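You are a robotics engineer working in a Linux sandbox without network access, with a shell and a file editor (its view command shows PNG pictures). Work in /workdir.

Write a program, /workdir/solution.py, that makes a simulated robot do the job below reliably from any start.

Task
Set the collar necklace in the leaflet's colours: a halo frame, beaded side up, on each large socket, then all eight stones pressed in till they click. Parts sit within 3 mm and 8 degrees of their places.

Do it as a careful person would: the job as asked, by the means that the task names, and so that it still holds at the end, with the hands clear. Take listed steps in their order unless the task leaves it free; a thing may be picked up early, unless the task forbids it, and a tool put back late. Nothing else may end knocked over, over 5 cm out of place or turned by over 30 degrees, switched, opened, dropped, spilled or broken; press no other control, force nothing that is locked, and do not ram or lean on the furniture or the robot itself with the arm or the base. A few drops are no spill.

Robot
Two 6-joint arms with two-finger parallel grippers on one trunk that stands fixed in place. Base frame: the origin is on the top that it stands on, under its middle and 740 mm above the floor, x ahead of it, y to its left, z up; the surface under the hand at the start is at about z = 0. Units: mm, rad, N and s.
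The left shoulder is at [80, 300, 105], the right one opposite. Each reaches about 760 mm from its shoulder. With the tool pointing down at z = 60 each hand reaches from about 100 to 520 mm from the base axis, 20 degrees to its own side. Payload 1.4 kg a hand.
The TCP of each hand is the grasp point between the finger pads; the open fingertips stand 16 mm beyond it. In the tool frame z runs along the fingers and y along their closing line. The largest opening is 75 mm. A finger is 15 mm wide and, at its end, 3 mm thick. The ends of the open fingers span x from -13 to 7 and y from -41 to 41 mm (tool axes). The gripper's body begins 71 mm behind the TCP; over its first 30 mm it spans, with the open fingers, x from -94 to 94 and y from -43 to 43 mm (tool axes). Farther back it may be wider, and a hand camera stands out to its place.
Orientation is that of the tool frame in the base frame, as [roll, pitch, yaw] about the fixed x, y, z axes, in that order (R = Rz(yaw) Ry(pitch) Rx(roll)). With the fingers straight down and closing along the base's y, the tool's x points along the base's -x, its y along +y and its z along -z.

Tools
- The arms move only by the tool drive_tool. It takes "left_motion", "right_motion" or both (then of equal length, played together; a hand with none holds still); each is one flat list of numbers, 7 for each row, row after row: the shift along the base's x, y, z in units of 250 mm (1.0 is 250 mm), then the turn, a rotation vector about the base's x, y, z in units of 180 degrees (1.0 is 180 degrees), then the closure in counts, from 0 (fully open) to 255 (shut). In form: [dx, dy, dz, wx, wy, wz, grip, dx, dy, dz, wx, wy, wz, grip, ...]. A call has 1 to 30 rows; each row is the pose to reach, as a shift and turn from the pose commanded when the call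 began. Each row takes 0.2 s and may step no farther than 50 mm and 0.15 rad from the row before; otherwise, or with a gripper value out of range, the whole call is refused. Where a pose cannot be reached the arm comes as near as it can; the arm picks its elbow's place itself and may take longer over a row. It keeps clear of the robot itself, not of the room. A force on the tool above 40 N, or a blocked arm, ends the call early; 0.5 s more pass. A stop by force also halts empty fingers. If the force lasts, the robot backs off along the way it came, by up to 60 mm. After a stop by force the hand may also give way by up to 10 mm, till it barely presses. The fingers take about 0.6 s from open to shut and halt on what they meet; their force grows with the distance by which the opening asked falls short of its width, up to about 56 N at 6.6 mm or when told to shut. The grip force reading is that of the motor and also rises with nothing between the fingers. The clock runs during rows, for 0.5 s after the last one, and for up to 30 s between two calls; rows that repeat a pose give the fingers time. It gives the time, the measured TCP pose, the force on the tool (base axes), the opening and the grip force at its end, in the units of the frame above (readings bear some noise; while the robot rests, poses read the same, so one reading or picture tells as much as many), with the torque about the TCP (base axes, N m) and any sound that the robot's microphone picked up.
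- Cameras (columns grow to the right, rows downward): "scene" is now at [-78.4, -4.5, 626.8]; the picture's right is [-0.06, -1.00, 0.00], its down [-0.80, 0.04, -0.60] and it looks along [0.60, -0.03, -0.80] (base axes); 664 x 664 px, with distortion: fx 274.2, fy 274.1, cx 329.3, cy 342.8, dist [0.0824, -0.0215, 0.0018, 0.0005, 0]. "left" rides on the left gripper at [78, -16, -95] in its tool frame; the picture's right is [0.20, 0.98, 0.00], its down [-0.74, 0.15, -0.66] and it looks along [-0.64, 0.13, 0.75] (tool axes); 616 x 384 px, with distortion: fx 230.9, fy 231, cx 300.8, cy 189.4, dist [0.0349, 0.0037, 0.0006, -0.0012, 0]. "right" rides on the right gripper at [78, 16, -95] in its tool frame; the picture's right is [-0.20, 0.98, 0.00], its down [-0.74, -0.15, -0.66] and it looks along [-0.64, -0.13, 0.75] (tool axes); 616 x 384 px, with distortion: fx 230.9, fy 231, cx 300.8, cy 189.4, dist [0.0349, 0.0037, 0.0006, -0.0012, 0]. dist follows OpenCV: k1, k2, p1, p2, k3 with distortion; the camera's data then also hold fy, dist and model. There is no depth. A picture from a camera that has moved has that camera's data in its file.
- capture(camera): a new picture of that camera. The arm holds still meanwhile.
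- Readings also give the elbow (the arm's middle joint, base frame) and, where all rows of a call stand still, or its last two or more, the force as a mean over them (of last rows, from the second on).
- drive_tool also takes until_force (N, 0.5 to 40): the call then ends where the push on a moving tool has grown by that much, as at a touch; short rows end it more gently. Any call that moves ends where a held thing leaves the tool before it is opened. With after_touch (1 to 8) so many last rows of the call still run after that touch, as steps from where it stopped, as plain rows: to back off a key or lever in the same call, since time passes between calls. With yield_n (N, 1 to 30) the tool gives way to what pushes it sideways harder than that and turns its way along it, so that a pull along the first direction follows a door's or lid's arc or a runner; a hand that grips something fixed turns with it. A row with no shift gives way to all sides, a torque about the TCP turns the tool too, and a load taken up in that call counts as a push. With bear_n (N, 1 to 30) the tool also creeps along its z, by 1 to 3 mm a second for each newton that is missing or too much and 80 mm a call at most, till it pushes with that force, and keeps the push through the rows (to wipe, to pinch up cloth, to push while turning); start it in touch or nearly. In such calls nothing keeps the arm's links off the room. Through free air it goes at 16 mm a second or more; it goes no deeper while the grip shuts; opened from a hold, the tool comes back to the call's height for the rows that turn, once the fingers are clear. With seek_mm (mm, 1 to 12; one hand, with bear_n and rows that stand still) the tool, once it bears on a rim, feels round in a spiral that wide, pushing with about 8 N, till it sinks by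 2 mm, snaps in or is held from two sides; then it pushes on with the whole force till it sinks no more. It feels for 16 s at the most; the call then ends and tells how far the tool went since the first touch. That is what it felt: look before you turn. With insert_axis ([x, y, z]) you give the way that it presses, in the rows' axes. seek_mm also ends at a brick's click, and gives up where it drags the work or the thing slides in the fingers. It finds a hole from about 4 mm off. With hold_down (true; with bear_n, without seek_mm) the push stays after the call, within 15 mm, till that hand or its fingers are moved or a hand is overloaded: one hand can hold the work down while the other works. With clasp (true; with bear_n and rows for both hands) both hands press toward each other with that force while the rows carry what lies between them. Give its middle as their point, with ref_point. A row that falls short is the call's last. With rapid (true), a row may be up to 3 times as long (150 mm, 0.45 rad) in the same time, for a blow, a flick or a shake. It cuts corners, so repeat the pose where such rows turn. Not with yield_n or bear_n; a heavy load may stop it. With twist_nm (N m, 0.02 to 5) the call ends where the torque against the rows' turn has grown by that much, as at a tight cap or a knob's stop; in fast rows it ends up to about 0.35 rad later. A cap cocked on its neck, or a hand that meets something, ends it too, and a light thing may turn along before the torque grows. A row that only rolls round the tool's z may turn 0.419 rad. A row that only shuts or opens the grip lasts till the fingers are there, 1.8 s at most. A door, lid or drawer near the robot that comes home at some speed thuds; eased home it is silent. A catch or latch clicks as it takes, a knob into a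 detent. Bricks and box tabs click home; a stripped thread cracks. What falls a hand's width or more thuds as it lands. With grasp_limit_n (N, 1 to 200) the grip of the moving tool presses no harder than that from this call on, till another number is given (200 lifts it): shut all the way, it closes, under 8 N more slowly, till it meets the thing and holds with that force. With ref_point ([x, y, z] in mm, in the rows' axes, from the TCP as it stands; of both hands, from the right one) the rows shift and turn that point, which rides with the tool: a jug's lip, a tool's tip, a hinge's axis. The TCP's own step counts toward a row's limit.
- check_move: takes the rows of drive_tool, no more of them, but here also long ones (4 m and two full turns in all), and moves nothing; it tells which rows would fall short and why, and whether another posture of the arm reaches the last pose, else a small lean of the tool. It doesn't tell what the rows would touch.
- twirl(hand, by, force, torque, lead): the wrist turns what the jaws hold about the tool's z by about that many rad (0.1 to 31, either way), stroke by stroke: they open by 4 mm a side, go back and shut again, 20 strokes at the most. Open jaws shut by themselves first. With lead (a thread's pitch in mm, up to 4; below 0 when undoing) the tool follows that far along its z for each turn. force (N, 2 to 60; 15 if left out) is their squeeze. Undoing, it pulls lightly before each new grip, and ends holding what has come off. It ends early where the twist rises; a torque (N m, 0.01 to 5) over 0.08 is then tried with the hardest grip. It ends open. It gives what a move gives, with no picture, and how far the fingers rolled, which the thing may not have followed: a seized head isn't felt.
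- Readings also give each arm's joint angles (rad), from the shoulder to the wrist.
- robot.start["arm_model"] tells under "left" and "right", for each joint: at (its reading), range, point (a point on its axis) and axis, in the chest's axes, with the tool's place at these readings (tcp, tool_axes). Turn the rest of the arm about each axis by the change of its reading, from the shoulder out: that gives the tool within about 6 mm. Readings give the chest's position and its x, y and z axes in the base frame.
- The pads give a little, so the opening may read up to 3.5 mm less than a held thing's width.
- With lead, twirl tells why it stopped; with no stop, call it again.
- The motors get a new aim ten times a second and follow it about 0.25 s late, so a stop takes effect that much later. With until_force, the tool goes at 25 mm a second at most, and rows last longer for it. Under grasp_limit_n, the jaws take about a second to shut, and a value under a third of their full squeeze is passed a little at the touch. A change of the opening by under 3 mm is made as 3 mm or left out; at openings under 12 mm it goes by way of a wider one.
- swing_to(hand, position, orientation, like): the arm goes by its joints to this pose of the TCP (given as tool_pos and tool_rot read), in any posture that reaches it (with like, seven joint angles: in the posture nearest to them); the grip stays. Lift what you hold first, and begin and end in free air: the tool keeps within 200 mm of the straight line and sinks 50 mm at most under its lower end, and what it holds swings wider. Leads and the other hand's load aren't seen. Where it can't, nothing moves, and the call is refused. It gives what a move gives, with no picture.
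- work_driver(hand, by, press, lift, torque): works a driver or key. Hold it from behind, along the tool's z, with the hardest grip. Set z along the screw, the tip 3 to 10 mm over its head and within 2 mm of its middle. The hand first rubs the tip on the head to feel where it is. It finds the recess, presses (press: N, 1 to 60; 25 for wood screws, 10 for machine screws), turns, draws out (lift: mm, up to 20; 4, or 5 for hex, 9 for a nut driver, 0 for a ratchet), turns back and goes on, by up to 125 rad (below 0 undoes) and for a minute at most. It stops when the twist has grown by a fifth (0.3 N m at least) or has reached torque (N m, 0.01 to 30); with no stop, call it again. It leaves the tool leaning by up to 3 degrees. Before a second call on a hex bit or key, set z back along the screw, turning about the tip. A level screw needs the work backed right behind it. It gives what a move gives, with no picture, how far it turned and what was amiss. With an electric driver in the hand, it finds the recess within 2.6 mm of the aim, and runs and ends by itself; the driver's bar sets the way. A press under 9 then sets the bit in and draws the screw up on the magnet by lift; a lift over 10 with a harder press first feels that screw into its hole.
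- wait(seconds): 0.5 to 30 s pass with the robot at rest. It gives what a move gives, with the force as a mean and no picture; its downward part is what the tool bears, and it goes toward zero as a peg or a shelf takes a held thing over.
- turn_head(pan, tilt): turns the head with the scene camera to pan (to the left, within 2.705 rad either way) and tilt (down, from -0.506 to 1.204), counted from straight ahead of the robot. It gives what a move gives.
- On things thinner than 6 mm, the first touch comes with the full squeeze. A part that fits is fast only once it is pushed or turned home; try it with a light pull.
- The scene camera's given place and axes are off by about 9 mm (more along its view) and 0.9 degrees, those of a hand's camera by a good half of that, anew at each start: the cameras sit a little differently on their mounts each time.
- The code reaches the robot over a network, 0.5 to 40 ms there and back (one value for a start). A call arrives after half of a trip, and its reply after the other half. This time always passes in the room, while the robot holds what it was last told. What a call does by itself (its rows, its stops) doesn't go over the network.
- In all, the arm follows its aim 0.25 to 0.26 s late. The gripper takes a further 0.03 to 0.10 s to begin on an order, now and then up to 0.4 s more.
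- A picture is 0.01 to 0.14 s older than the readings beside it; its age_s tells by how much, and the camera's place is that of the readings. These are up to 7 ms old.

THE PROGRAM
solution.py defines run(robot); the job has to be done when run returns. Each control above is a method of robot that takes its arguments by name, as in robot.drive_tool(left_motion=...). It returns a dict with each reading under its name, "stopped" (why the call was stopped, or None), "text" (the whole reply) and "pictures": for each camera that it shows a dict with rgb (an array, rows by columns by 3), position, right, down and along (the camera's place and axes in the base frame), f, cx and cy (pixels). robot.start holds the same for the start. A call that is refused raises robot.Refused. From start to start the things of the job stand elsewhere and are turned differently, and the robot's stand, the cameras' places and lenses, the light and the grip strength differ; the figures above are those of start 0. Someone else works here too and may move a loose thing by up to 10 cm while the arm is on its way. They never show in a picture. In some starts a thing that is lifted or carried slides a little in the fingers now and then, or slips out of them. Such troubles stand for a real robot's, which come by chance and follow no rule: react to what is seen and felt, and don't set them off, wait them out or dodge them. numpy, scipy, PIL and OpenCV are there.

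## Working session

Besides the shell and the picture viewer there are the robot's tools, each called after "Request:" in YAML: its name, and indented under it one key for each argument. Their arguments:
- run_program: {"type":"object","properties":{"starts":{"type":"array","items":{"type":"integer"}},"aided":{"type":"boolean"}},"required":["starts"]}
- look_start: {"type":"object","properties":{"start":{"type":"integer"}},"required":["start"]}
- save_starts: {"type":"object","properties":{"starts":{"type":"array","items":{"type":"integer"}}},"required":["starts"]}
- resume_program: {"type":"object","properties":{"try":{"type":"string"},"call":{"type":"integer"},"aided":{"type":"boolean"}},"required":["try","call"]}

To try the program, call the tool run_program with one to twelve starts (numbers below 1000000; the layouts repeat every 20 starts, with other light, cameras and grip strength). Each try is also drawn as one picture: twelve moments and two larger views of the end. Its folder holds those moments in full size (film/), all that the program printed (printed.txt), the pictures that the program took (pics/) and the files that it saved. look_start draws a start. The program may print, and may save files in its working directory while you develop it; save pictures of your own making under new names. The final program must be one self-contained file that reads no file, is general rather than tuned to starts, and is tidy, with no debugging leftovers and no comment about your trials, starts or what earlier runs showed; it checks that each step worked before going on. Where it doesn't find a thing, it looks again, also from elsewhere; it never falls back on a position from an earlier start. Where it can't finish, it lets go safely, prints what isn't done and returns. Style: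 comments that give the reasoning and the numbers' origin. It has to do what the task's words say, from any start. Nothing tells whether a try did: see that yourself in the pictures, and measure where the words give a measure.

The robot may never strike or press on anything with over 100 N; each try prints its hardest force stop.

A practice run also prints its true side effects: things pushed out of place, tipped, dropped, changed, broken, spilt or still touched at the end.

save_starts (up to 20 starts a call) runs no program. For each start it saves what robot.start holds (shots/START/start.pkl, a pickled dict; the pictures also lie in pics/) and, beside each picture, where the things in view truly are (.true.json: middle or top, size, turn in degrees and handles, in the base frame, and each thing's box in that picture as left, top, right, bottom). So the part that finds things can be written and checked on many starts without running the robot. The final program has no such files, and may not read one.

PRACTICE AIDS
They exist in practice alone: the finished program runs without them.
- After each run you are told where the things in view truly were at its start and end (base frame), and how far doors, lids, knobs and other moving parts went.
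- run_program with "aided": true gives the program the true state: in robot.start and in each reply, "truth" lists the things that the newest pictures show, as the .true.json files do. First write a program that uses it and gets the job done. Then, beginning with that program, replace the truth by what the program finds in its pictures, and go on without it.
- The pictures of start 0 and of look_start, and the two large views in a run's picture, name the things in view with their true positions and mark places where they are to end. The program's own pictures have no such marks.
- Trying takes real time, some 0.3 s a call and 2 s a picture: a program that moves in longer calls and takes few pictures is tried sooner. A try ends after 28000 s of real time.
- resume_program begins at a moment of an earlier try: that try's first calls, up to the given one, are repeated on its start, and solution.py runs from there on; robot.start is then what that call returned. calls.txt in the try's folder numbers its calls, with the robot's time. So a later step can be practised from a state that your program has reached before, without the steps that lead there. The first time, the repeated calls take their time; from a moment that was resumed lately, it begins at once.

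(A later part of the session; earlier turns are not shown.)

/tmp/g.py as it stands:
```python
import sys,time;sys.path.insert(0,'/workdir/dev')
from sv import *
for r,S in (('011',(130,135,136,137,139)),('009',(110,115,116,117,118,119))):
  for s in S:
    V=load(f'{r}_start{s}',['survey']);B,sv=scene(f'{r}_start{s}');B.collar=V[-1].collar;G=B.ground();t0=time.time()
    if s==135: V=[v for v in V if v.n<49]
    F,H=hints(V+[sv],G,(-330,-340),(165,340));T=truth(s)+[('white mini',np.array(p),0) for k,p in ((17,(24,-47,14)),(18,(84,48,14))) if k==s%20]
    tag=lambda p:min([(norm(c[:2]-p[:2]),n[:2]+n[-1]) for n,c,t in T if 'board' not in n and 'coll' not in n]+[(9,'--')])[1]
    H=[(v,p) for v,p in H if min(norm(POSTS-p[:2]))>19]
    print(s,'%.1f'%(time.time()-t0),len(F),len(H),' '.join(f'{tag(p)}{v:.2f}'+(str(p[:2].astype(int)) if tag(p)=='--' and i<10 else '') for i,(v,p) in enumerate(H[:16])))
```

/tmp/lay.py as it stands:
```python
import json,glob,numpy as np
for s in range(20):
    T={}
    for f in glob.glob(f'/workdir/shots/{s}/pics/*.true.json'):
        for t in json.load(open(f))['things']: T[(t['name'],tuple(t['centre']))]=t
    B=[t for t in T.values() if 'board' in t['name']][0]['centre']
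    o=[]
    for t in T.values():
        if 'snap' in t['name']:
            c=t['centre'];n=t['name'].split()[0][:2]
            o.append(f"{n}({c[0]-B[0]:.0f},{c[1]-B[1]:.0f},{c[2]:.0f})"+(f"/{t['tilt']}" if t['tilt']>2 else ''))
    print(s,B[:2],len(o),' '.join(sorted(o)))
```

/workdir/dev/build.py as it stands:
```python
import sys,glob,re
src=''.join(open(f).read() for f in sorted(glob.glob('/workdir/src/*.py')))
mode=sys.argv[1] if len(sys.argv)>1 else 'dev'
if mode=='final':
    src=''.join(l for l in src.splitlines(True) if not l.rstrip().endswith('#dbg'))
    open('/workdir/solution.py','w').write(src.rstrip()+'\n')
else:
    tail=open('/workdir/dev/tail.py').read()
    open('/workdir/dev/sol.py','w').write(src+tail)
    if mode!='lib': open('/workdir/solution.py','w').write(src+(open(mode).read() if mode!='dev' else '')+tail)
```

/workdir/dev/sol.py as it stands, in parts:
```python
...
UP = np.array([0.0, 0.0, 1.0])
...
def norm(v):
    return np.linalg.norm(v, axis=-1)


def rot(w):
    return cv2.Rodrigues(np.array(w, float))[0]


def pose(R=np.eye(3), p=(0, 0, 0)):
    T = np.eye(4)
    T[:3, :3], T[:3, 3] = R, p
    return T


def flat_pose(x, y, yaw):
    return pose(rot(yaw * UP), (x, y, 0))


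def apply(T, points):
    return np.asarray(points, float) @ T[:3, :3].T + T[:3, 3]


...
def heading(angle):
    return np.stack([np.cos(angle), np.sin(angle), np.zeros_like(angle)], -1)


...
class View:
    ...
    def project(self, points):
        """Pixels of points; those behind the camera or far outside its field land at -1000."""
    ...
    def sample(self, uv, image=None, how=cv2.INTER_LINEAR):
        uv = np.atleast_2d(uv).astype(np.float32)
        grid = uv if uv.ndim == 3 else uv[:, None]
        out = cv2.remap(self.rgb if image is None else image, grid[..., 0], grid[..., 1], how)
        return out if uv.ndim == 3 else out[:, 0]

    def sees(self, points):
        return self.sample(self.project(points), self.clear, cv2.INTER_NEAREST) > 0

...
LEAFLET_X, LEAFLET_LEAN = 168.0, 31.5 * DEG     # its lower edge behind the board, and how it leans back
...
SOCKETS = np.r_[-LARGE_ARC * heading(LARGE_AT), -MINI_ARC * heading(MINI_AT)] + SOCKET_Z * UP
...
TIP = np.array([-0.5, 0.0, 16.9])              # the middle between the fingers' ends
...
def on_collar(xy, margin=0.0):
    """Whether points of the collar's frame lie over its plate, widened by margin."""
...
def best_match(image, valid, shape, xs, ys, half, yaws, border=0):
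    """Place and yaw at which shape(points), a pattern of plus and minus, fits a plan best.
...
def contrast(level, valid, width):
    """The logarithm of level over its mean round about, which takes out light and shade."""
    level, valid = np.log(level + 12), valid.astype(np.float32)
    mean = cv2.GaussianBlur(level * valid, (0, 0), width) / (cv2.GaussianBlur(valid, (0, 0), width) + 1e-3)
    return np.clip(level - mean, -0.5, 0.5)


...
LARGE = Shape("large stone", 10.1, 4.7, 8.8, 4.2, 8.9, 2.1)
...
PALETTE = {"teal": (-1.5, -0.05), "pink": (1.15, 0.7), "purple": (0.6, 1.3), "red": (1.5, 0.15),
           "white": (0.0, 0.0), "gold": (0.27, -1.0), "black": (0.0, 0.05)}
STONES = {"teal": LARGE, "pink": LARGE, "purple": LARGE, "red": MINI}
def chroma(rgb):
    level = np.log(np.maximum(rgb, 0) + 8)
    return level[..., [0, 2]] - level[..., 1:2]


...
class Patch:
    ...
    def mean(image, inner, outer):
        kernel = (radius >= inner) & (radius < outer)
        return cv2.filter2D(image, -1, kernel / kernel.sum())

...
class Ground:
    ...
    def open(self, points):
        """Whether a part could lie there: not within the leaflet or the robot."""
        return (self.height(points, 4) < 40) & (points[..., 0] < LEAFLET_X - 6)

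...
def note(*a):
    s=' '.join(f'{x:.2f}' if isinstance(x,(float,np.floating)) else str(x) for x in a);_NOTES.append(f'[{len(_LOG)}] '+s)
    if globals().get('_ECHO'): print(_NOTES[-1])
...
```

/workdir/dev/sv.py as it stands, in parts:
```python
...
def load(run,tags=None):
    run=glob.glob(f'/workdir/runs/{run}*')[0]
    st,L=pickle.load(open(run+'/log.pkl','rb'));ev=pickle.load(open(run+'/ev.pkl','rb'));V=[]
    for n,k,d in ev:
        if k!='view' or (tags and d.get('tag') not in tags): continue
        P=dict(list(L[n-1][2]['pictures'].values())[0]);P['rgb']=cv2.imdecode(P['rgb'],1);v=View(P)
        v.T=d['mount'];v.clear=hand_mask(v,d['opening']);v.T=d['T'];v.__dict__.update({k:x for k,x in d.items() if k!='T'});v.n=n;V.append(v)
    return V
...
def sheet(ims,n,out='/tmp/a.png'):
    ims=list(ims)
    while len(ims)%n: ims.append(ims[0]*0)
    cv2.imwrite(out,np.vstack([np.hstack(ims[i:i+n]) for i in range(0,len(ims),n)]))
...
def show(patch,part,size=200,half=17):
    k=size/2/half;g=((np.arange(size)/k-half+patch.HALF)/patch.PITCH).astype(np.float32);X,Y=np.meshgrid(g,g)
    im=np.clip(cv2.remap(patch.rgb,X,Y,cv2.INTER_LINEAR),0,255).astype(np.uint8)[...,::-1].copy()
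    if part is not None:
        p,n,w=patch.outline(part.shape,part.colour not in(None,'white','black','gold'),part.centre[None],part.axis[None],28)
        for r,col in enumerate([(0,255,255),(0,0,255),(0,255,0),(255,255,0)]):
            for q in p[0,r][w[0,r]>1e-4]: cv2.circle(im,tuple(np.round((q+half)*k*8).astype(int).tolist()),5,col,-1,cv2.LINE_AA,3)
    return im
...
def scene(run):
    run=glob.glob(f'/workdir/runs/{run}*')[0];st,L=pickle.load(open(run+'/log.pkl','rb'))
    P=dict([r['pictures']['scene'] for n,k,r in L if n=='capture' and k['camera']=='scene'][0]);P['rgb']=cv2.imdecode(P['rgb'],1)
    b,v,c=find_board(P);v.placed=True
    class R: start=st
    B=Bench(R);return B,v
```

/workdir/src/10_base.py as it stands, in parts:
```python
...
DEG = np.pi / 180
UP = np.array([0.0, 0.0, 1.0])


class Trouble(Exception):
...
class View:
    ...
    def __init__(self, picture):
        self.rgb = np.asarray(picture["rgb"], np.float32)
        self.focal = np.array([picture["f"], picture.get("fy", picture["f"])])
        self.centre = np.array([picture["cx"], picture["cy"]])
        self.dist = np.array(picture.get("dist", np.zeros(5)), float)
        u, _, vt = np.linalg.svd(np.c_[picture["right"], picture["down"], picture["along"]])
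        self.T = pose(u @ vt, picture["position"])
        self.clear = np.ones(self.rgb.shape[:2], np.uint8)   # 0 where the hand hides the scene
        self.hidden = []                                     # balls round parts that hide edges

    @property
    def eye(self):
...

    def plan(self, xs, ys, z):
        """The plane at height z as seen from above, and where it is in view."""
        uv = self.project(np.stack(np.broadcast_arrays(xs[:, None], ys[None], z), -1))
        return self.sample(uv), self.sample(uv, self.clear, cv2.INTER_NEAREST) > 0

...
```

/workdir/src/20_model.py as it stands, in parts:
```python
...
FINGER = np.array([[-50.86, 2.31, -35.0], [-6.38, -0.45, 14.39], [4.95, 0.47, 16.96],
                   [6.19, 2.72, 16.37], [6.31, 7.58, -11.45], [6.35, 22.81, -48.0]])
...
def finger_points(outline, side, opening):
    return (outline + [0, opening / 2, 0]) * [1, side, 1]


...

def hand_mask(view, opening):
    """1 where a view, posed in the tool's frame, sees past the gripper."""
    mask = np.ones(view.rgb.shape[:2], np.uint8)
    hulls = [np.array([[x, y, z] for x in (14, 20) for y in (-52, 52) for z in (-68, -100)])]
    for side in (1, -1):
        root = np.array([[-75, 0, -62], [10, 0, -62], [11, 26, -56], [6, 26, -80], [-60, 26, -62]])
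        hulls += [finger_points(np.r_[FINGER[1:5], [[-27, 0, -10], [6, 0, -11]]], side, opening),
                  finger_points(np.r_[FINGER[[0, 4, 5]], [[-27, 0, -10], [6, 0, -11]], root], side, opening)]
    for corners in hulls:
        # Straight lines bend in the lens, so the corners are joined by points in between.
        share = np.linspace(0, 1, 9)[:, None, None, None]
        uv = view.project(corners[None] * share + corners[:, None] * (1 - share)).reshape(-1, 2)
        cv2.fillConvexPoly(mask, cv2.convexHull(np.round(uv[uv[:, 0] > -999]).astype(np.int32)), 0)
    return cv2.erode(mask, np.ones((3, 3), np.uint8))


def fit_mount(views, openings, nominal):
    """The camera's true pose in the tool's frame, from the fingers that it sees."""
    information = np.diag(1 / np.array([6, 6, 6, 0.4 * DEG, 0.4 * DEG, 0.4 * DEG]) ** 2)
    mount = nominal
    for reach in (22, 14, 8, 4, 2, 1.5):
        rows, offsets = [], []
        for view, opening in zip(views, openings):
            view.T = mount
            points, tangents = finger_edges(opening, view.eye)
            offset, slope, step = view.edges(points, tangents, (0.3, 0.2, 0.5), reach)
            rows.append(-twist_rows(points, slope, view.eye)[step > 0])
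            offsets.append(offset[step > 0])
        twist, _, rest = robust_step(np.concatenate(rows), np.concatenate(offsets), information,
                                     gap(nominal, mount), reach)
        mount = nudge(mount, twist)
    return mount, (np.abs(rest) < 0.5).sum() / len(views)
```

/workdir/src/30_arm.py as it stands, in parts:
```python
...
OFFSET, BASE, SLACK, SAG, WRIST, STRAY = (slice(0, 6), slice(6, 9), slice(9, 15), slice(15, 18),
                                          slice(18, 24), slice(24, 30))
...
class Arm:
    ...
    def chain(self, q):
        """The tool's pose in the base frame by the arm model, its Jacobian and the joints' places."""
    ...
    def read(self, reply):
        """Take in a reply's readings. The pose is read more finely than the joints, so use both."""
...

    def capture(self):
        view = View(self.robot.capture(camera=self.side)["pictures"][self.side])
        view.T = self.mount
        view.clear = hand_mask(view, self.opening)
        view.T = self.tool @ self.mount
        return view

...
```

View /workdir/start0/pics/000_scene.png

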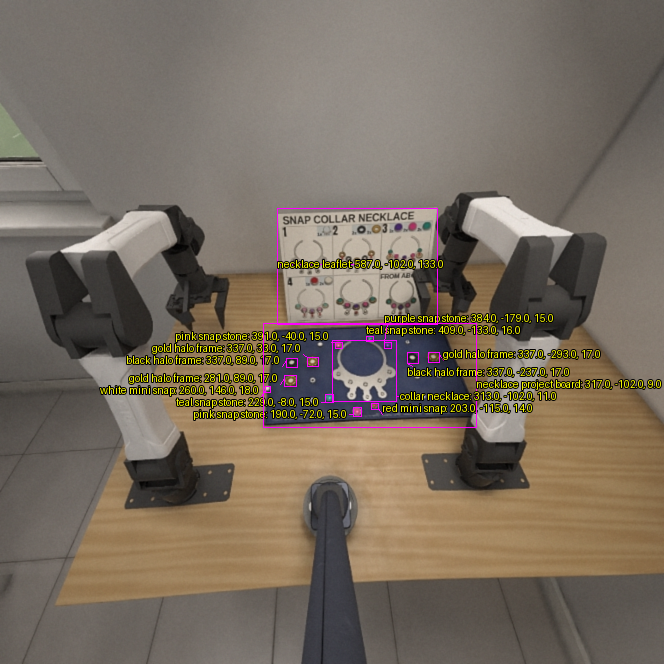

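```bash
cd /workdir; python3 /tmp/lay.py; cat dev/old.py; python3 dev/build.py lib; python3 /tmp/g.py | cut -c1-260; cat shots/16/pics/000_scene.true.json | head -c 1500
```

```text
0 [317.0, -102.0] 7 pi(-127,30,15) pi(74,62,15) pu(67,-77,15) re(-114,-13,14) te(-88,94,15) te(92,-31,16)/31 wh(-57,248,18)
1 [367.0, -52.0] 8 pi(-56,13,16)/37 pi(123,172,15) pu(22,-76,15) re(-106,-124,14) te(-102,-6,15) te(-26,-206,15) wh(-121,-42,14) wh(111,-93,14)
2 [267.0, -2.0] 8 pi(-85,13,16)/33 pi(61,-90,15) pu(22,-70,15) re(-49,-28,16)/4 te(-72,-167,15) te(124,-91,15) wh(-141,-112,18) wh(140,-11,18)
3 [267.0, -102.0] 8 pi(-112,-113,15) pi(134,-98,15)/7 pu(-2,45,15) re(-62,-215,14) te(-45,231,15) te(133,43,15)/5 wh(-111,-34,14) wh(83,43,14)
4 [317.0, -102.0] 8 pi(-98,-30,15) pi(5,70,15) pu(98,-193,15) re(-114,-108,14) te(-138,256,9)/51 te(22,-70,15)/27 wh(-105,35,14) wh(111,103,14)
5 [367.0, -52.0] 8 pi(-88,-239,15)/6 pi(108,-63,15) pu(107,-168,15) re(-241,-102,6) te(-67,-124,15) te(87,56,15) wh(-63,279,6) wh(100,-208,14)
6 [367.0, -2.0] 8 pi(-119,-197,15) pi(-18,-24,15) pu(74,-146,15)/25 re(-216,-138,6) te(-140,127,19) te(110,88,15) wh(-55,288,6) wh(73,54,14)
7 [317.0, -2.0] 8 pi(-68,-66,15) pi(114,119,15) pu(31,-63,17) re(-142,-66,18) te(-130,-15,15)/4 te(127,24,15) wh(-128,197,14) wh(98,-203,14)
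8 [367.0, -52.0] 8 pi(-68,-286,7) pi(140,37,19) pu(99,-142,15) re(-104,-25,14) te(-77,277,7) te(117,-27,15) wh(-192,-173,6) wh(93,166,14)
9 [367.0, -152.0] 8 pi(-127,-5,15) pi(8,-34,15) pu(83,-175,15) re(-168,-133,6) te(-119,93,15) te(105,-33,15) wh(-122,132,14) wh(-6,28,14)
10 [317.0, -102.0] 8 pi(-143,-7,19) pi(8,0,15) pu(83,44,15) re(-59,-217,14) te(-60,71,15) te(127,43,15) wh(-135,237,13)/35 wh(-28,-54,14)/54
11 [367.0, 148.0] 8 pi(-85,-230,15) pi(8,70,15) pu(111,-47,15) re(-172,-158,6) te(-236,-115,7) te(126,71,15) wh(-123,-12,14) wh(112,6,14)
12 [317.0, -52.0] 8 pi(-112,-183,15) pi(82,46,15) pu(70,-207,15) re(-160,-191,6) te(-226,141,7) te(13,54,15) wh(-131,161,13)/35 wh(40,-50,14)
13 [317.0, -2.0] 7 pi(-198,118,7) pi(-39,-76,15) pu(125,106,15) re(-120,132,14) te(-180,184,7) te(86,-110,15) wh(-93,-24,14)
14 [317.0, -202.0] 7 pi(-130,182,15)/4 pi(19,-68,15) pu(121,-35,15) re(-67,100,14) te(-128,-23,15) te(-39,-65,15) wh(-61,60,14)
15 [367.0, -52.0] 8 pi(-175,49,7)/160 pi(26,35,15) pu(20,-84,15) re(-216,-91,6) te(-22,53,17)/3 te(-46,287,7) wh(-70,-70,14) wh(63,-61,14)
16 [367.0, -152.0] 8 pi(-93,115,15) pi(77,130,15) pu(60,-84,15) re(-62,121,14)/171 te(-156,-92,7) te(109,-134,15) wh(-107,35,14)/171 wh(128,35,14)
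17 [267.0, -102.0] 7 pi(-136,1,15)/9 pi(2,80,15) pu(143,38,19) re(-153,-105,5)/35 te(-70,-28,17) te(70,-200,15) wh(-50,19,15)/29
18 [367.0, -52.0] 7 pi(-151,209,9)/51 pi(106,-73,15) pu(25,51,15)/23 re(-205,-185,6) te(-60,34,17)/23 te(61,-46,16)/31 wh(-49,282,6)
19 [367.0, -52.0] 8 pi(-57,-34,17)/24 pi(134,-56,17)/44 pu(1,-38,15) re(-159,-149,6) te(-129,287,7) te(109,-204,15) wh(-299,152,6) wh(83,37,16)
import sys;sys.path.insert(0,'/workdir/dev')
import sol,pickle,json,glob
from sol import *
class Rb: pass
def truth(s):
    T={}
    for f in glob.glob(f'/workdir/shots/{s%20}/pics/*.true.json'):
        for t in json.load(open(f))['things']: T[(t['name'],tuple(t['centre']))]=t
    B=np.r_[[t for t in T.values() if 'board' in t['name']][0]['centre'][:2],0]
    return [(t['name'],np.array(t['centre'])-B,t['tilt']) for t in T.values()]
def oldviews(run,lim=999):
    st,L=pickle.load(open(f'/workdir/runs/{run}/log.pkl','rb'));rb=Rb();rb.start=st;V=[]
    b,v,collar=find_board(st['pictures']['scene']);A={h:Arm(rb,h,b) for h in('left','right')}
    for tag,r in L:
        if tag=='go':
            for a in A.values(): a.read(r)
        else:
            h=list(r['pictures'])[0]
            if h=='scene': continue
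            rb.capture=lambda camera:r;v=A[h].capture();c=locate(A[h],v,collar,(1,1,DEG));v.side=h
            if c is not None: collar=c;V.append(v)
            if len(V)>=lim: break
    return V
130 2.0 56 219 pie1.23 rep1.16 tee1.06 pie0.97 pue0.79 --0.65[-281  303] tee0.64 --0.60[145 -64] --0.55[-275  -91] whp0.53 --0.49 --0.46 --0.45 --0.43 --0.39 --0.37
135 2.0 41 143 pie1.39 tee1.31 pue1.25 tee1.15 rep1.11 whp0.66 --0.61[-258 -289] --0.51[-318  243] --0.50[-266  313] --0.49[-324 -336] --0.44 --0.44 --0.43 --0.43 --0.42 pie0.41
136 2.1 32 194 pie1.33 pie1.26 tee1.23 pue1.21 tee1.12 --0.59[-326  -36] --0.58[-287  -36] rep0.54 --0.54[-282 -237] whp0.50 whp0.46 --0.45 --0.43 --0.42 --0.41 --0.41
137 1.8 60 215 tee1.40 pie1.30 rep1.24 pue1.08 tee1.06 pie1.05 --0.64[-182 -280] --0.63[-314  -45] --0.62[-285 -328] --0.61[-305 -328] --0.57 --0.56 --0.55 whi0.55 whp0.52 --0.51
139 2.1 41 231 tee1.21 pue1.16 pie1.14 rep1.13 pie1.06 tee0.96 --0.68[151 -60] whp0.67 --0.61[-272  240] --0.60[-243 -277] --0.57 --0.56 --0.55 --0.53 --0.51 --0.50
110 1.8 50 200 pie1.33 tee1.27 rep1.21 pue1.12 pie1.08 tee0.86 --0.72[-290 -262] --0.68[-281 -100] --0.66[-281  304] --0.65[-243  304] --0.63 --0.63 --0.61 --0.60 --0.59 --0.59
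115 2.1 50 178 pie1.31 pue1.20 tee1.20 tee1.17 rep1.07 --0.73[-254 -246] --0.70[-227 -319] --0.67[-290  253] --0.65[-312 -304] --0.64[-329  253] whp0.63 --0.63 --0.59 --0.59 --0.55 --0.51
116 2.0 35 163 pie1.27 pie1.27 pue1.24 tee1.18 tee1.14 --0.63[-329  -51] rep0.63 --0.63[-291 -232] --0.60[-317 -232] whp0.58 --0.51 --0.50 whp0.41 --0.39 --0.36 --0.34
117 1.8 61 238 tee1.38 pie1.28 tee1.14 pue1.13 rep1.11 pie0.98 --0.73[154  30] --0.65[-176 -279] --0.59[-302 -301] --0.58[-261 -334] --0.57 --0.57 whp0.56 --0.56 --0.55 whi0.54
118 1.8 50 163 pie1.33 rep1.19 pie1.18 pue1.16 tee1.15 tee0.99 --0.69[-230 -264] --0.69[-287  252] --0.69[-234 -336] --0.66[-285 -138] --0.62 --0.62 whi0.61 --0.61 whp0.57 --0.55
119 1.7 61 205 pie1.21 tee1.18 rep1.15 pue1.14 tee1.11 pie1.01 --0.75[-246 -252] whp0.67 --0.66[-233 -328] --0.65[-327  253] --0.62 --0.61 --0.59 --0.59 --0.56 --0.55
{"time_s": 0.0, "things": [{"name": "gold halo frame", "centre": [387.0, -17.0, 17.0], "size": [30.0, 30.0, 3.0], "yaw": -90.0, "tilt": 0, "foot_top_z": [15.0, 18.0], "box": [262, 308, 275, 318]}, {"name": "black halo frame", "centre": [387.0, 39.0, 17.0], "size": [30.0, 30.0, 3.0], "yaw": -90.0, "tilt": 0, "foot_top_z": [15.0, 18.0], "box": [239, 314, 252, 325]}, {"name": "gold halo frame", "centre": [387.0, -343.0, 17.0], "size": [30.0, 30.0, 3.0], "yaw": -90.0, "tilt": 0, "foot_top_z": [15.0, 18.0], "box": [387, 277, 399, 286]}, {"name": "black halo frame", "centre": [387.0, -287.0, 17.0], "size": [30.0, 30.0, 3.0], "yaw": -90.0, "tilt": 0, "foot_top_z": [15.0, 18.0], "box": [367, 282, 379, 292]}, {"name": "gold halo frame", "centre": [331.0, 39.0, 17.0], "size": [30.0, 30.0, 3.0], "yaw": -90.0, "tilt": 0, "foot_top_z": [15.0, 18.0], "box": [243, 332, 257, 344]}, {"name": "teal snap stone", "centre": [476.0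, -286.0, 15.0], "size": [20.0, 20.0, 13.0], "yaw": -8.0, "tilt": 0, "foot_top_z": [8.0, 21.0], "box": [356, 260, 363, 267]}, {"name": "pink snap stone", "centre": [444.0, -22.0, 15.0], "size": [20.0, 20.0, 13.0], "yaw": -151.0, "tilt": 0, "foot_top_z": [8.0, 21.0], "box": [262, 292, 270, 300]}, {"name": "purple snap stone", "centre": [427.0, -236.0, 15.0], "size": [20.0, 20.0, 13.0], "yaw": -18.0, "tilt": 0, "foot_top_z": [8.0, 21.0], "box": [344, 278, 352, 285]}, {"name": "pink snap stone", "centre": [274.0, -37.0, 15.0], "size": [20.0, 20.0, 13.0], "yaw": 178.0, "tilt
```

```bash
cd /workdir; cat > /tmp/l.py <<'E'
import sys;sys.path.insert(0,'/workdir/dev')
from sv import *
ims=[]
for s in (110,115,117,119):
    V=[v for v in load(f'009_start{s}') if v.tag not in('survey','close')]
    print(s,[(v.tag,v.side,apply(v.T@np.linalg.inv(v.mount),TIP).round()) for v in V])
    for v in V[:3]:
        us=np.arange(160,-1,-.5);ys=np.arange(-40,-240,-.5)
        P=np.array([LEAFLET_X,0,0])+us[:,None,None]*np.array([np.sin(LEAFLET_LEAN),0,np.cos(LEAFLET_LEAN)])+ys[None,:,None]*np.array([0,1,0])
        ims.append(np.clip(v.sample(v.project(P)),0,255).astype(np.uint8)[...,::-1].copy())
sheet(ims,3)
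E
python3 /tmp/l.py
```

```text
110 [('leaflet', 'right', array([  67., -131.,   63.])), ('leaflet', 'right', array([ 68., -12.,  45.])), ('leaflet', 'right', array([ 101., -130.,   45.]))]
115 [('leaflet', 'right', array([  69., -129.,   63.])), ('leaflet', 'right', array([ 69., -11.,  45.])), ('leaflet', 'right', array([  99., -131.,   45.]))]
117 [('leaflet', 'right', array([  73., -130.,   69.])), ('leaflet', 'right', array([ 67., -12.,  43.])), ('leaflet', 'right', array([ 102., -129.,   46.]))]
119 [('leaflet', 'right', array([  70., -127.,   64.])), ('leaflet', 'right', array([68., -9., 46.])), ('leaflet', 'right', array([ 104., -131.,   49.]))]
```

View /tmp/a.png

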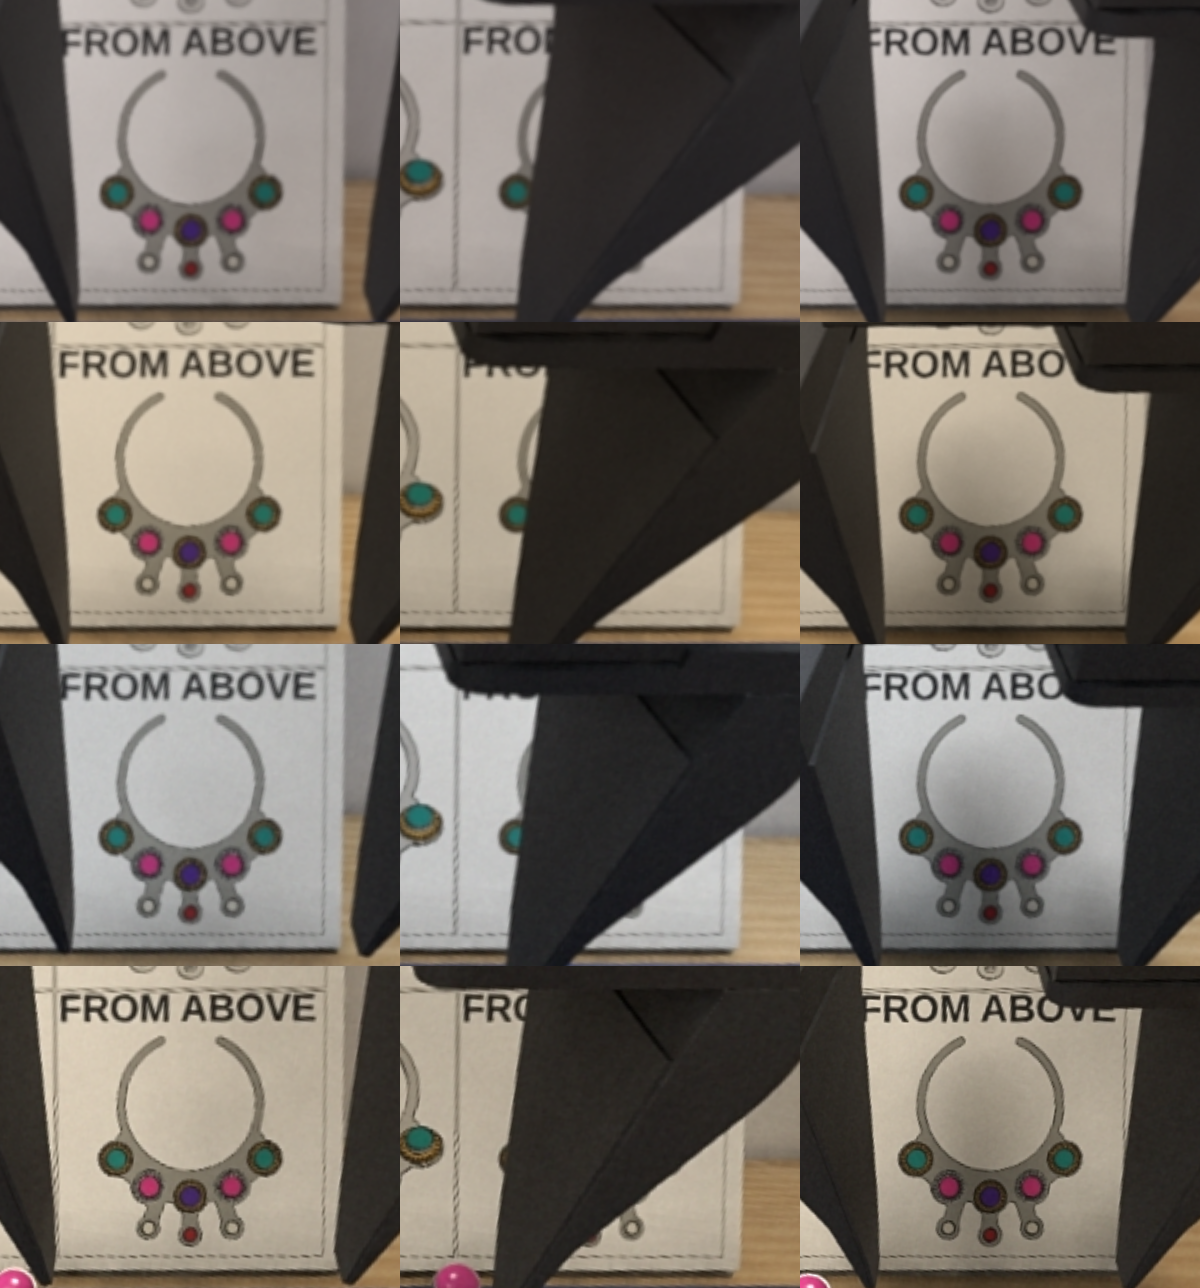

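```bash
cd /workdir; cat > src/47_leaflet.py <<'E'


# ------------------------------------------------------- reading the leaflet

LEAFLET = pose(rot([0, LEAFLET_LEAN - np.pi / 2, 0]), (LEAFLET_X, 0, 0))     # its x runs up the page
PANEL = np.array([70.0, -135.0, 0.0])       # the last panel, "from above", is at the lower right


def read_leaflet(view):
    """The colours of the five frames and of the eight stones, by socket; None if they don't show."""
    pitch = 0.75
    xs, ys = (c + np.arange(-110, 110, pitch) for c in PANEL[:2])
    page = np.stack(np.broadcast_arrays(xs[:, None], ys[None], 0.0), -1)
    uv = view.project(apply(LEAFLET, page))
    rgb, valid = view.sample(uv), view.sample(uv, view.clear, cv2.INTER_NEAREST) > 0
    ink = -contrast(rgb[..., 1], valid, 14)

    def match(scale):
        def shape(points):
            plate = on_collar(points / scale)
            border = on_collar(points / scale, 9) & ~plate
            return plate / plate.sum() - border / border.sum()

        return (*best_match(ink, valid, shape, xs, ys, 140 * scale, [0.0], border=60), scale)

    place, fit, scale = max(map(match, np.arange(0.48, 0.63, 0.01)), key=lambda m: m[1])

    def colour(centre, radii):
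        points = (centre + np.concatenate([r * heading(np.arange(20) * np.pi / 10) for r in radii])) * [1, 1, 0]
        points = apply(LEAFLET @ flat_pose(*place), points * scale)
        return np.median(view.sample(view.project(points)), 0) if view.sees(points).mean() > 0.8 else np.nan * UP

    # The paper inside the neck ring gives the light's colour. Print is some 30 % paler than the parts.
    paper = colour(np.array([-20.0, 0, 0]), (10, 20, 30))
    light = paper / paper[1]
    domes = np.array([chroma(colour(s, (1, 2.5) if k >= 5 else (2, 5)) / light) for k, s in enumerate(SOCKETS)])
    rings = np.array([chroma(colour(s, (12, 13, 14)) / light) for s in SOCKETS[:5]])
    note('leaflet',place,fit,scale,domes.ravel(),rings.ravel())  #dbg
    if fit < 0.12 or np.isnan(domes).any() or np.isnan(rings).any():
        return None
    sizes = [[name for name in STONES if STONES[name] is LARGE]] * 5 + [["red", "white"]] * 3
    stones = [min(names, key=lambda name: norm(hue - 0.7 * np.array(PALETTE[name])))
              for hue, names in zip(domes, sizes)]
    # A ring takes on some of its stone's colour, but only gold makes it lack blue.
    yellow = -(rings - 0.1 * domes[:5])[:, 1]
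    note('yellow',yellow)  #dbg
    return ["gold" if value > 0.2 else "black" for value in yellow], stones
E
python3 dev/build.py lib; cat > /tmp/l.py <<'E'
import sys,time;sys.path.insert(0,'/workdir/dev')
from sv import *
sol._ECHO=1
for s in (110,115,116,117,118,119):
    V=[v for v in load(f'009_start{s}') if v.tag not in('survey','close')]
    for v in V[:3]:
        t=time.time();r=read_leaflet(v);print(s,r and ''.join(x[0] for x in r[0]),r and ' '.join(x[:2] for x in r[1]),round(time.time()-t,1))
E
python3 /tmp/l.py | cut -c1-250
```

```text
[0] leaflet [  91.25 -135.5     0.  ] 0.19 0.55 [-0.98 -0.02  1.04  0.66  0.4   0.92  1.04  0.64 -0.94 -0.04  0.   -0.03  0.89  0.06  0.01 -0.03] [ 0.03 -0.18  0.07  0.03  0.13 -0.1   0.08  0.02  0.06 -0.17]
[0] yellow [0.18 0.04 0.19 0.05 0.17]
110 bbbbb te pi pu pi te wh re wh 0.2
[0] leaflet [ 26.   -70.25   0.  ] 0.04 0.48 [ 0.12 -0.14 -0.13  0.32 -0.12  0.33 -0.12  0.33   nan   nan -0.15  0.37 -0.14  0.34 -0.13  0.34] [ 0.07 -0.09 -0.15  0.36 -0.12  0.36 -0.13  0.34   nan   nan]
110 None None 0.2
[0] leaflet [  91.25 -134.75    0.  ] 0.20 0.55 [-1.06 -0.01  1.07  0.7   0.41  0.95  1.09  0.69 -1.02 -0.02 -0.   -0.02  0.96  0.08  0.   -0.04] [ 0.07 -0.2   0.03  0.03  0.13 -0.15  0.05  0.02  0.08 -0.2 ]
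[0] yellow [0.2  0.04 0.24 0.05 0.19]
110 bbgbb te pi pu pi te wh re wh 0.2
[0] leaflet [  91.25 -134.75    0.  ] 0.19 0.55 [-0.95 -0.04  1.04  0.65  0.38  0.89  1.02  0.64 -0.92 -0.04  0.01 -0.02  0.89  0.04  0.   -0.02] [ 0.06 -0.21  0.06  0.    0.13 -0.13  0.07  0.    0.07 -0.23]
[0] yellow [0.21 0.06 0.22 0.06 0.22]
115 gbgbg te pi pu pi te wh re wh 0.2
[0] leaflet [ 97.25 -78.5    0.  ] 0.04 0.51 [-0.49 -0.13 -0.    0.   -0.    0.   -0.37 -0.12   nan   nan -0.   -0.   -0.    0.     nan   nan] [-0.16 -0.08 -0.    0.   -0.    0.     nan   nan   nan   nan]
115 None None 0.2
[0] leaflet [  90.5 -135.5    0. ] 0.20 0.55 [-0.97 -0.04  1.08  0.66  0.43  0.92  1.08  0.66 -0.98 -0.03  0.01 -0.05  0.97  0.02  0.01 -0.04] [ 0.11 -0.27  0.05  0.01  0.15 -0.24  0.05  0.01  0.09 -0.25]
[0] yellow [0.26 0.06 0.33 0.06 0.25]
115 gbgbg te pi pu pi te wh re wh 0.2
[0] leaflet [  90.5  -134.75    0.  ] 0.20 0.55 [-0.94 -0.02  1.02  0.64  0.38  0.88  1.02  0.63 -0.92 -0.03  0.   -0.04  0.89  0.07  0.01 -0.04] [ 0.04 -0.16  0.05  0.03  0.12 -0.08  0.08  0.03  0.06 -0.15]
[0] yellow [0.16 0.03 0.17 0.03 0.15]
116 bbbbb te pi pu pi te wh re wh 0.2
[0] leaflet [  25.25 -148.25    0.  ] 0.04 0.48 [  nan   nan -0.13  0.38 -0.15  0.38 -0.43  0.07  0.1  -0.14 -0.15  0.38 -0.15  0.38 -0.1   0.32] [  nan   nan -0.16  0.36 -0.14  0.38 -0.27  0.33  0.05  0.04]
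116 None None 0.2
[0] leaflet [  90.5  -134.75    0.  ] 0.21 0.55 [-1.   -0.02  1.05  0.67  0.39  0.91  1.08  0.67 -0.94 -0.03  0.   -0.03  0.95  0.08  0.01 -0.04] [ 0.09 -0.2   0.03  0.03  0.1  -0.15  0.04  0.02  0.1  -0.18]
[0] yellow [0.2  0.04 0.25 0.04 0.18]
116 bbgbb te pi pu pi te wh re wh 0.2
[0] leaflet [  91.25 -134.75    0.  ] 0.19 0.55 [-0.97 -0.03  1.01  0.65  0.36  0.89  1.04  0.64 -0.94 -0.03  0.01 -0.03  0.87  0.08  0.01 -0.04] [ 0.04 -0.18  0.04  0.02  0.09 -0.1   0.06  0.02  0.03 -0.17]
[0] yellow [0.18 0.04 0.19 0.04 0.16]
117 bbbbb te pi pu pi te wh re wh 0.2
[0] leaflet [ 95. -77.   0.] 0.03 0.48 [-0.56 -0.06  0.    0.   -0.    0.01 -0.17 -0.13   nan   nan -0.    0.    0.    0.01   nan   nan] [-0.19 -0.13  0.    0.   -0.    0.     nan   nan   nan   nan]
117 None None 0.2
[0] leaflet [  90.5  -134.75    0.  ] 0.20 0.55 [-1.03 -0.02  1.06  0.7   0.4   0.95  1.06  0.67 -1.   -0.02  0.01 -0.02  0.99  0.12  0.02 -0.02] [ 0.08 -0.21  0.    0.02  0.12 -0.14  0.04  0.03  0.09 -0.18]
[0] yellow [0.21 0.05 0.23 0.04 0.17]
117 gbgbb te pi pu pi te wh re wh 0.2
[0] leaflet [  91.25 -134.75    0.  ] 0.19 0.55 [-0.91 -0.03  1.02  0.64  0.37  0.86  1.01  0.63 -0.88 -0.04  0.   -0.02  0.84  0.04  0.   -0.03] [ 0.04 -0.18  0.08  0.03  0.12 -0.09  0.08  0.01  0.06 -0.17]
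[0] yellow [0.18 0.04 0.18 0.06 0.17]
118 bbbbb te pi pu pi te wh re wh 0.2
[0] leaflet [  25.25 -170.75    0.  ] 0.04 0.48 [ 0.09 -0.03 -0.13  0.37 -0.14  0.38 -0.13  0.36  0.14 -0.1  -0.15  0.35 -0.13  0.35 -0.13  0.35] [ 0.1   0.12 -0.14  0.37 -0.14  0.37 -0.14  0.36  0.05  0.06]
118 None None 0.2
[0] leaflet [  91.25 -134.75    0.  ] 0.20 0.55 [-0.99 -0.01  1.06  0.7   0.42  0.97  1.07  0.69 -0.94 -0.02 -0.01 -0.    1.02  0.08  0.01 -0.01] [ 0.08 -0.19  0.02  0.02  0.11 -0.14  0.05  0.02  0.08 -0.2 ]
[0] yellow [0.19 0.05 0.24 0.04 0.2 ]
118 bbgbb te pi pu pi te wh re wh 0.2
[0] leaflet [  91.25 -134.75    0.  ] 0.20 0.55 [-0.96 -0.03  1.05  0.66  0.36  0.88  1.04  0.64 -0.96 -0.04 -0.   -0.03  0.9   0.03  0.01 -0.02] [ 0.09 -0.21  0.04  0.    0.13 -0.19  0.05  0.    0.08 -0.24]
[0] yellow [0.2  0.07 0.28 0.06 0.24]
119 gbgbg te pi pu pi te wh re wh 0.2
[0] leaflet [  25.25 -165.5     0.  ] 0.05 0.48 [ 0.12 -0.17 -0.13  0.35 -0.15  0.36 -0.12  0.34  0.13 -0.19 -0.13  0.35 -0.13  0.32 -0.11  0.35] [-0.    0.11 -0.14  0.35 -0.13  0.36 -0.13  0.35  0.07  0.14]
119 None None 0.1
[0] leaflet [  90.5  -134.75    0.  ] 0.21 0.55 [-1.01 -0.01  1.05  0.68  0.42  0.95  1.06  0.67 -0.98 -0.02  0.01 -0.01  0.99  0.09  0.01 -0.02] [ 0.12 -0.26  0.01  0.02  0.16 -0.26  0.03  0.03  0.1  -0.26]
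[0] yellow [0.26 0.05 0.35 0.04 0.26]
119 gbgbg te pi pu pi te wh re wh 0.2
```

```bash
cd /workdir; python3 - <<'E'
import re
p='src/47_leaflet.py';s=open(p).read()
s=s.replace('''    # A ring takes on some of its stone's colour, but only gold makes it lack blue.
    yellow = -(rings - 0.1 * domes[:5])[:, 1]
    note('yellow',yellow)  #dbg
    return ["gold" if value > 0.2 else "black" for value in yellow], stones''','''    # Blur gives a ring a tenth of its stone's colour. Apart from that, the printed gold lacks
    # 15 to 35 % of blue and the black under 7 %.
    lack = (0.1 * domes[:5] - rings)[:, 1]
    return ["gold" if value > 0.11 else "black" for value in lack], stones''')
open(p,'w').write(s)
p='src/10_base.py';s=open(p).read()
s=s.replace('''    def plan(self, xs, ys, z):''','''    def blank(self, corners):
        """Mark the hull of the corners as not clear."""
        # Straight lines bend in the lens, so the corners are joined by points in between.
        share = np.linspace(0, 1, 9)[:, None, None, None]
        uv = self.project(corners[None] * share + corners[:, None] * (1 - share)).reshape(-1, 2)
        uv = np.round(uv[uv[:, 0] > -999]).astype(np.int32)
        if len(uv):
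            cv2.fillConvexPoly(self.clear, cv2.convexHull(uv), 0)

    def plan(self, xs, ys, z):''')
s=s.replace('''        self.hidden = []                                     # balls round parts that hide edges
''','''        self.hidden = []                                     # balls round parts that hide edges
        self.placed = False                                  # whether landmarks have borne T out
''')
open(p,'w').write(s)
p='src/20_model.py';s=open(p).read()
a=s.index('def hand_mask');b=s.index('def fit_mount')
s=s[:a]+'''def hide_hand(view, opening):
    """Blank the gripper in a view that is posed in the tool's frame."""
    view.blank(np.array([[x, y, z] for x in (14, 20) for y in (-52, 52) for z in (-68, -100)]))
    pad = np.array([[-27, 0, -10], [6, 0, -11]])
    root = np.array([[-75, 0, -62], [10, 0, -62], [11, 26, -56], [6, 26, -80], [-60, 26, -62]])
    for side in (1, -1):
        view.blank(finger_points(np.r_[FINGER[1:5], pad], side, opening))
        view.blank(finger_points(np.r_[FINGER[[0, 4, 5]], pad, root], side, opening))
    view.clear = cv2.erode(view.clear, np.ones((3, 3), np.uint8))


'''+s[b:]
open(p,'w').write(s)
p='src/30_arm.py';s=open(p).read()
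s=s.replace("view.clear = hand_mask(view, self.opening)","hide_hand(view, self.opening)")
s=s.replace('''    def capture(self):''','''    def hide(self, view, links):
        """Blank the first so many links in a view; each fits into a box of 110 mm."""
        T, _, pivots = self.chain(self.q + self.state[OFFSET])
        joints = np.r_[[self.foot], apply(self.to_board, np.r_[pivots[1:5], [T[:3, 3]]])]
        for ends in list(zip(joints, joints[1:]))[:links]:
            view.blank(np.concatenate([end + 55 * CUBE for end in ends]))

    def capture(self):''')
open(p,'w').write(s)
p='src/10_base.py';s=open(p).read()
s=s.replace('''UP = np.array([0.0, 0.0, 1.0])
''','''UP = np.array([0.0, 0.0, 1.0])
CUBE = np.array([(x, y, z) for x in (-1, 1) for y in (-1, 1) for z in (-1, 1)], float)
''')
open(p,'w').write(s)
p='src/40_locate.py';s=open(p).read()
s=s.replace('''        return None
    # The camera is better''','''        return None
    view.placed = True
    # The camera is better''')
open(p,'w').write(s)
p='dev/sv.py';s=open(p).read()
s=s.replace("v.clear=hand_mask(v,d['opening'])","hide_hand(v,d['opening'])")
open(p,'w').write(s)
E
python3 dev/build.py lib; cat > /tmp/g.py <<'E'
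import sys,time;sys.path.insert(0,'/workdir/dev')
from sv import *
ims=[]
for r,s in (('011',139),('009',115),('011',137)):
    B,sv=scene(f'{r}_start{s}')
    run=glob.glob(f'/workdir/runs/{r}_start{s}*')[0];st,L=pickle.load(open(run+'/log.pkl','rb'))
    for n,k,rep in L:
        if n=='capture': break
        for a in B.arms: a.read(rep)
    for a in B.arms: a.hide(sv,5)
    rgb,ok=sv.plan(np.arange(200,-420,-1.5),np.arange(480,-480,-1.5),4.)
    ims.append((rgb*(.5+.5*ok[...,None]))[...,::-1].astype(np.uint8));print([a.foot for a in B.arms],np.linalg.inv(B.board)[:2,3])
sheet(ims,2)
E
python3 /tmp/g.py
```

```text
[array([-300.38,  344.17,    0.  ]), array([-306.8, -255.8,    0. ])] [-363.48   44.92]
[array([-320.26,  355.43,    0.  ]), array([-320.84, -244.57,    0.  ])] [-380.55   55.19]
[array([-223.68,  396.91,    0.  ]), array([-224.11, -203.09,    0.  ])] [-283.9    96.95]
```

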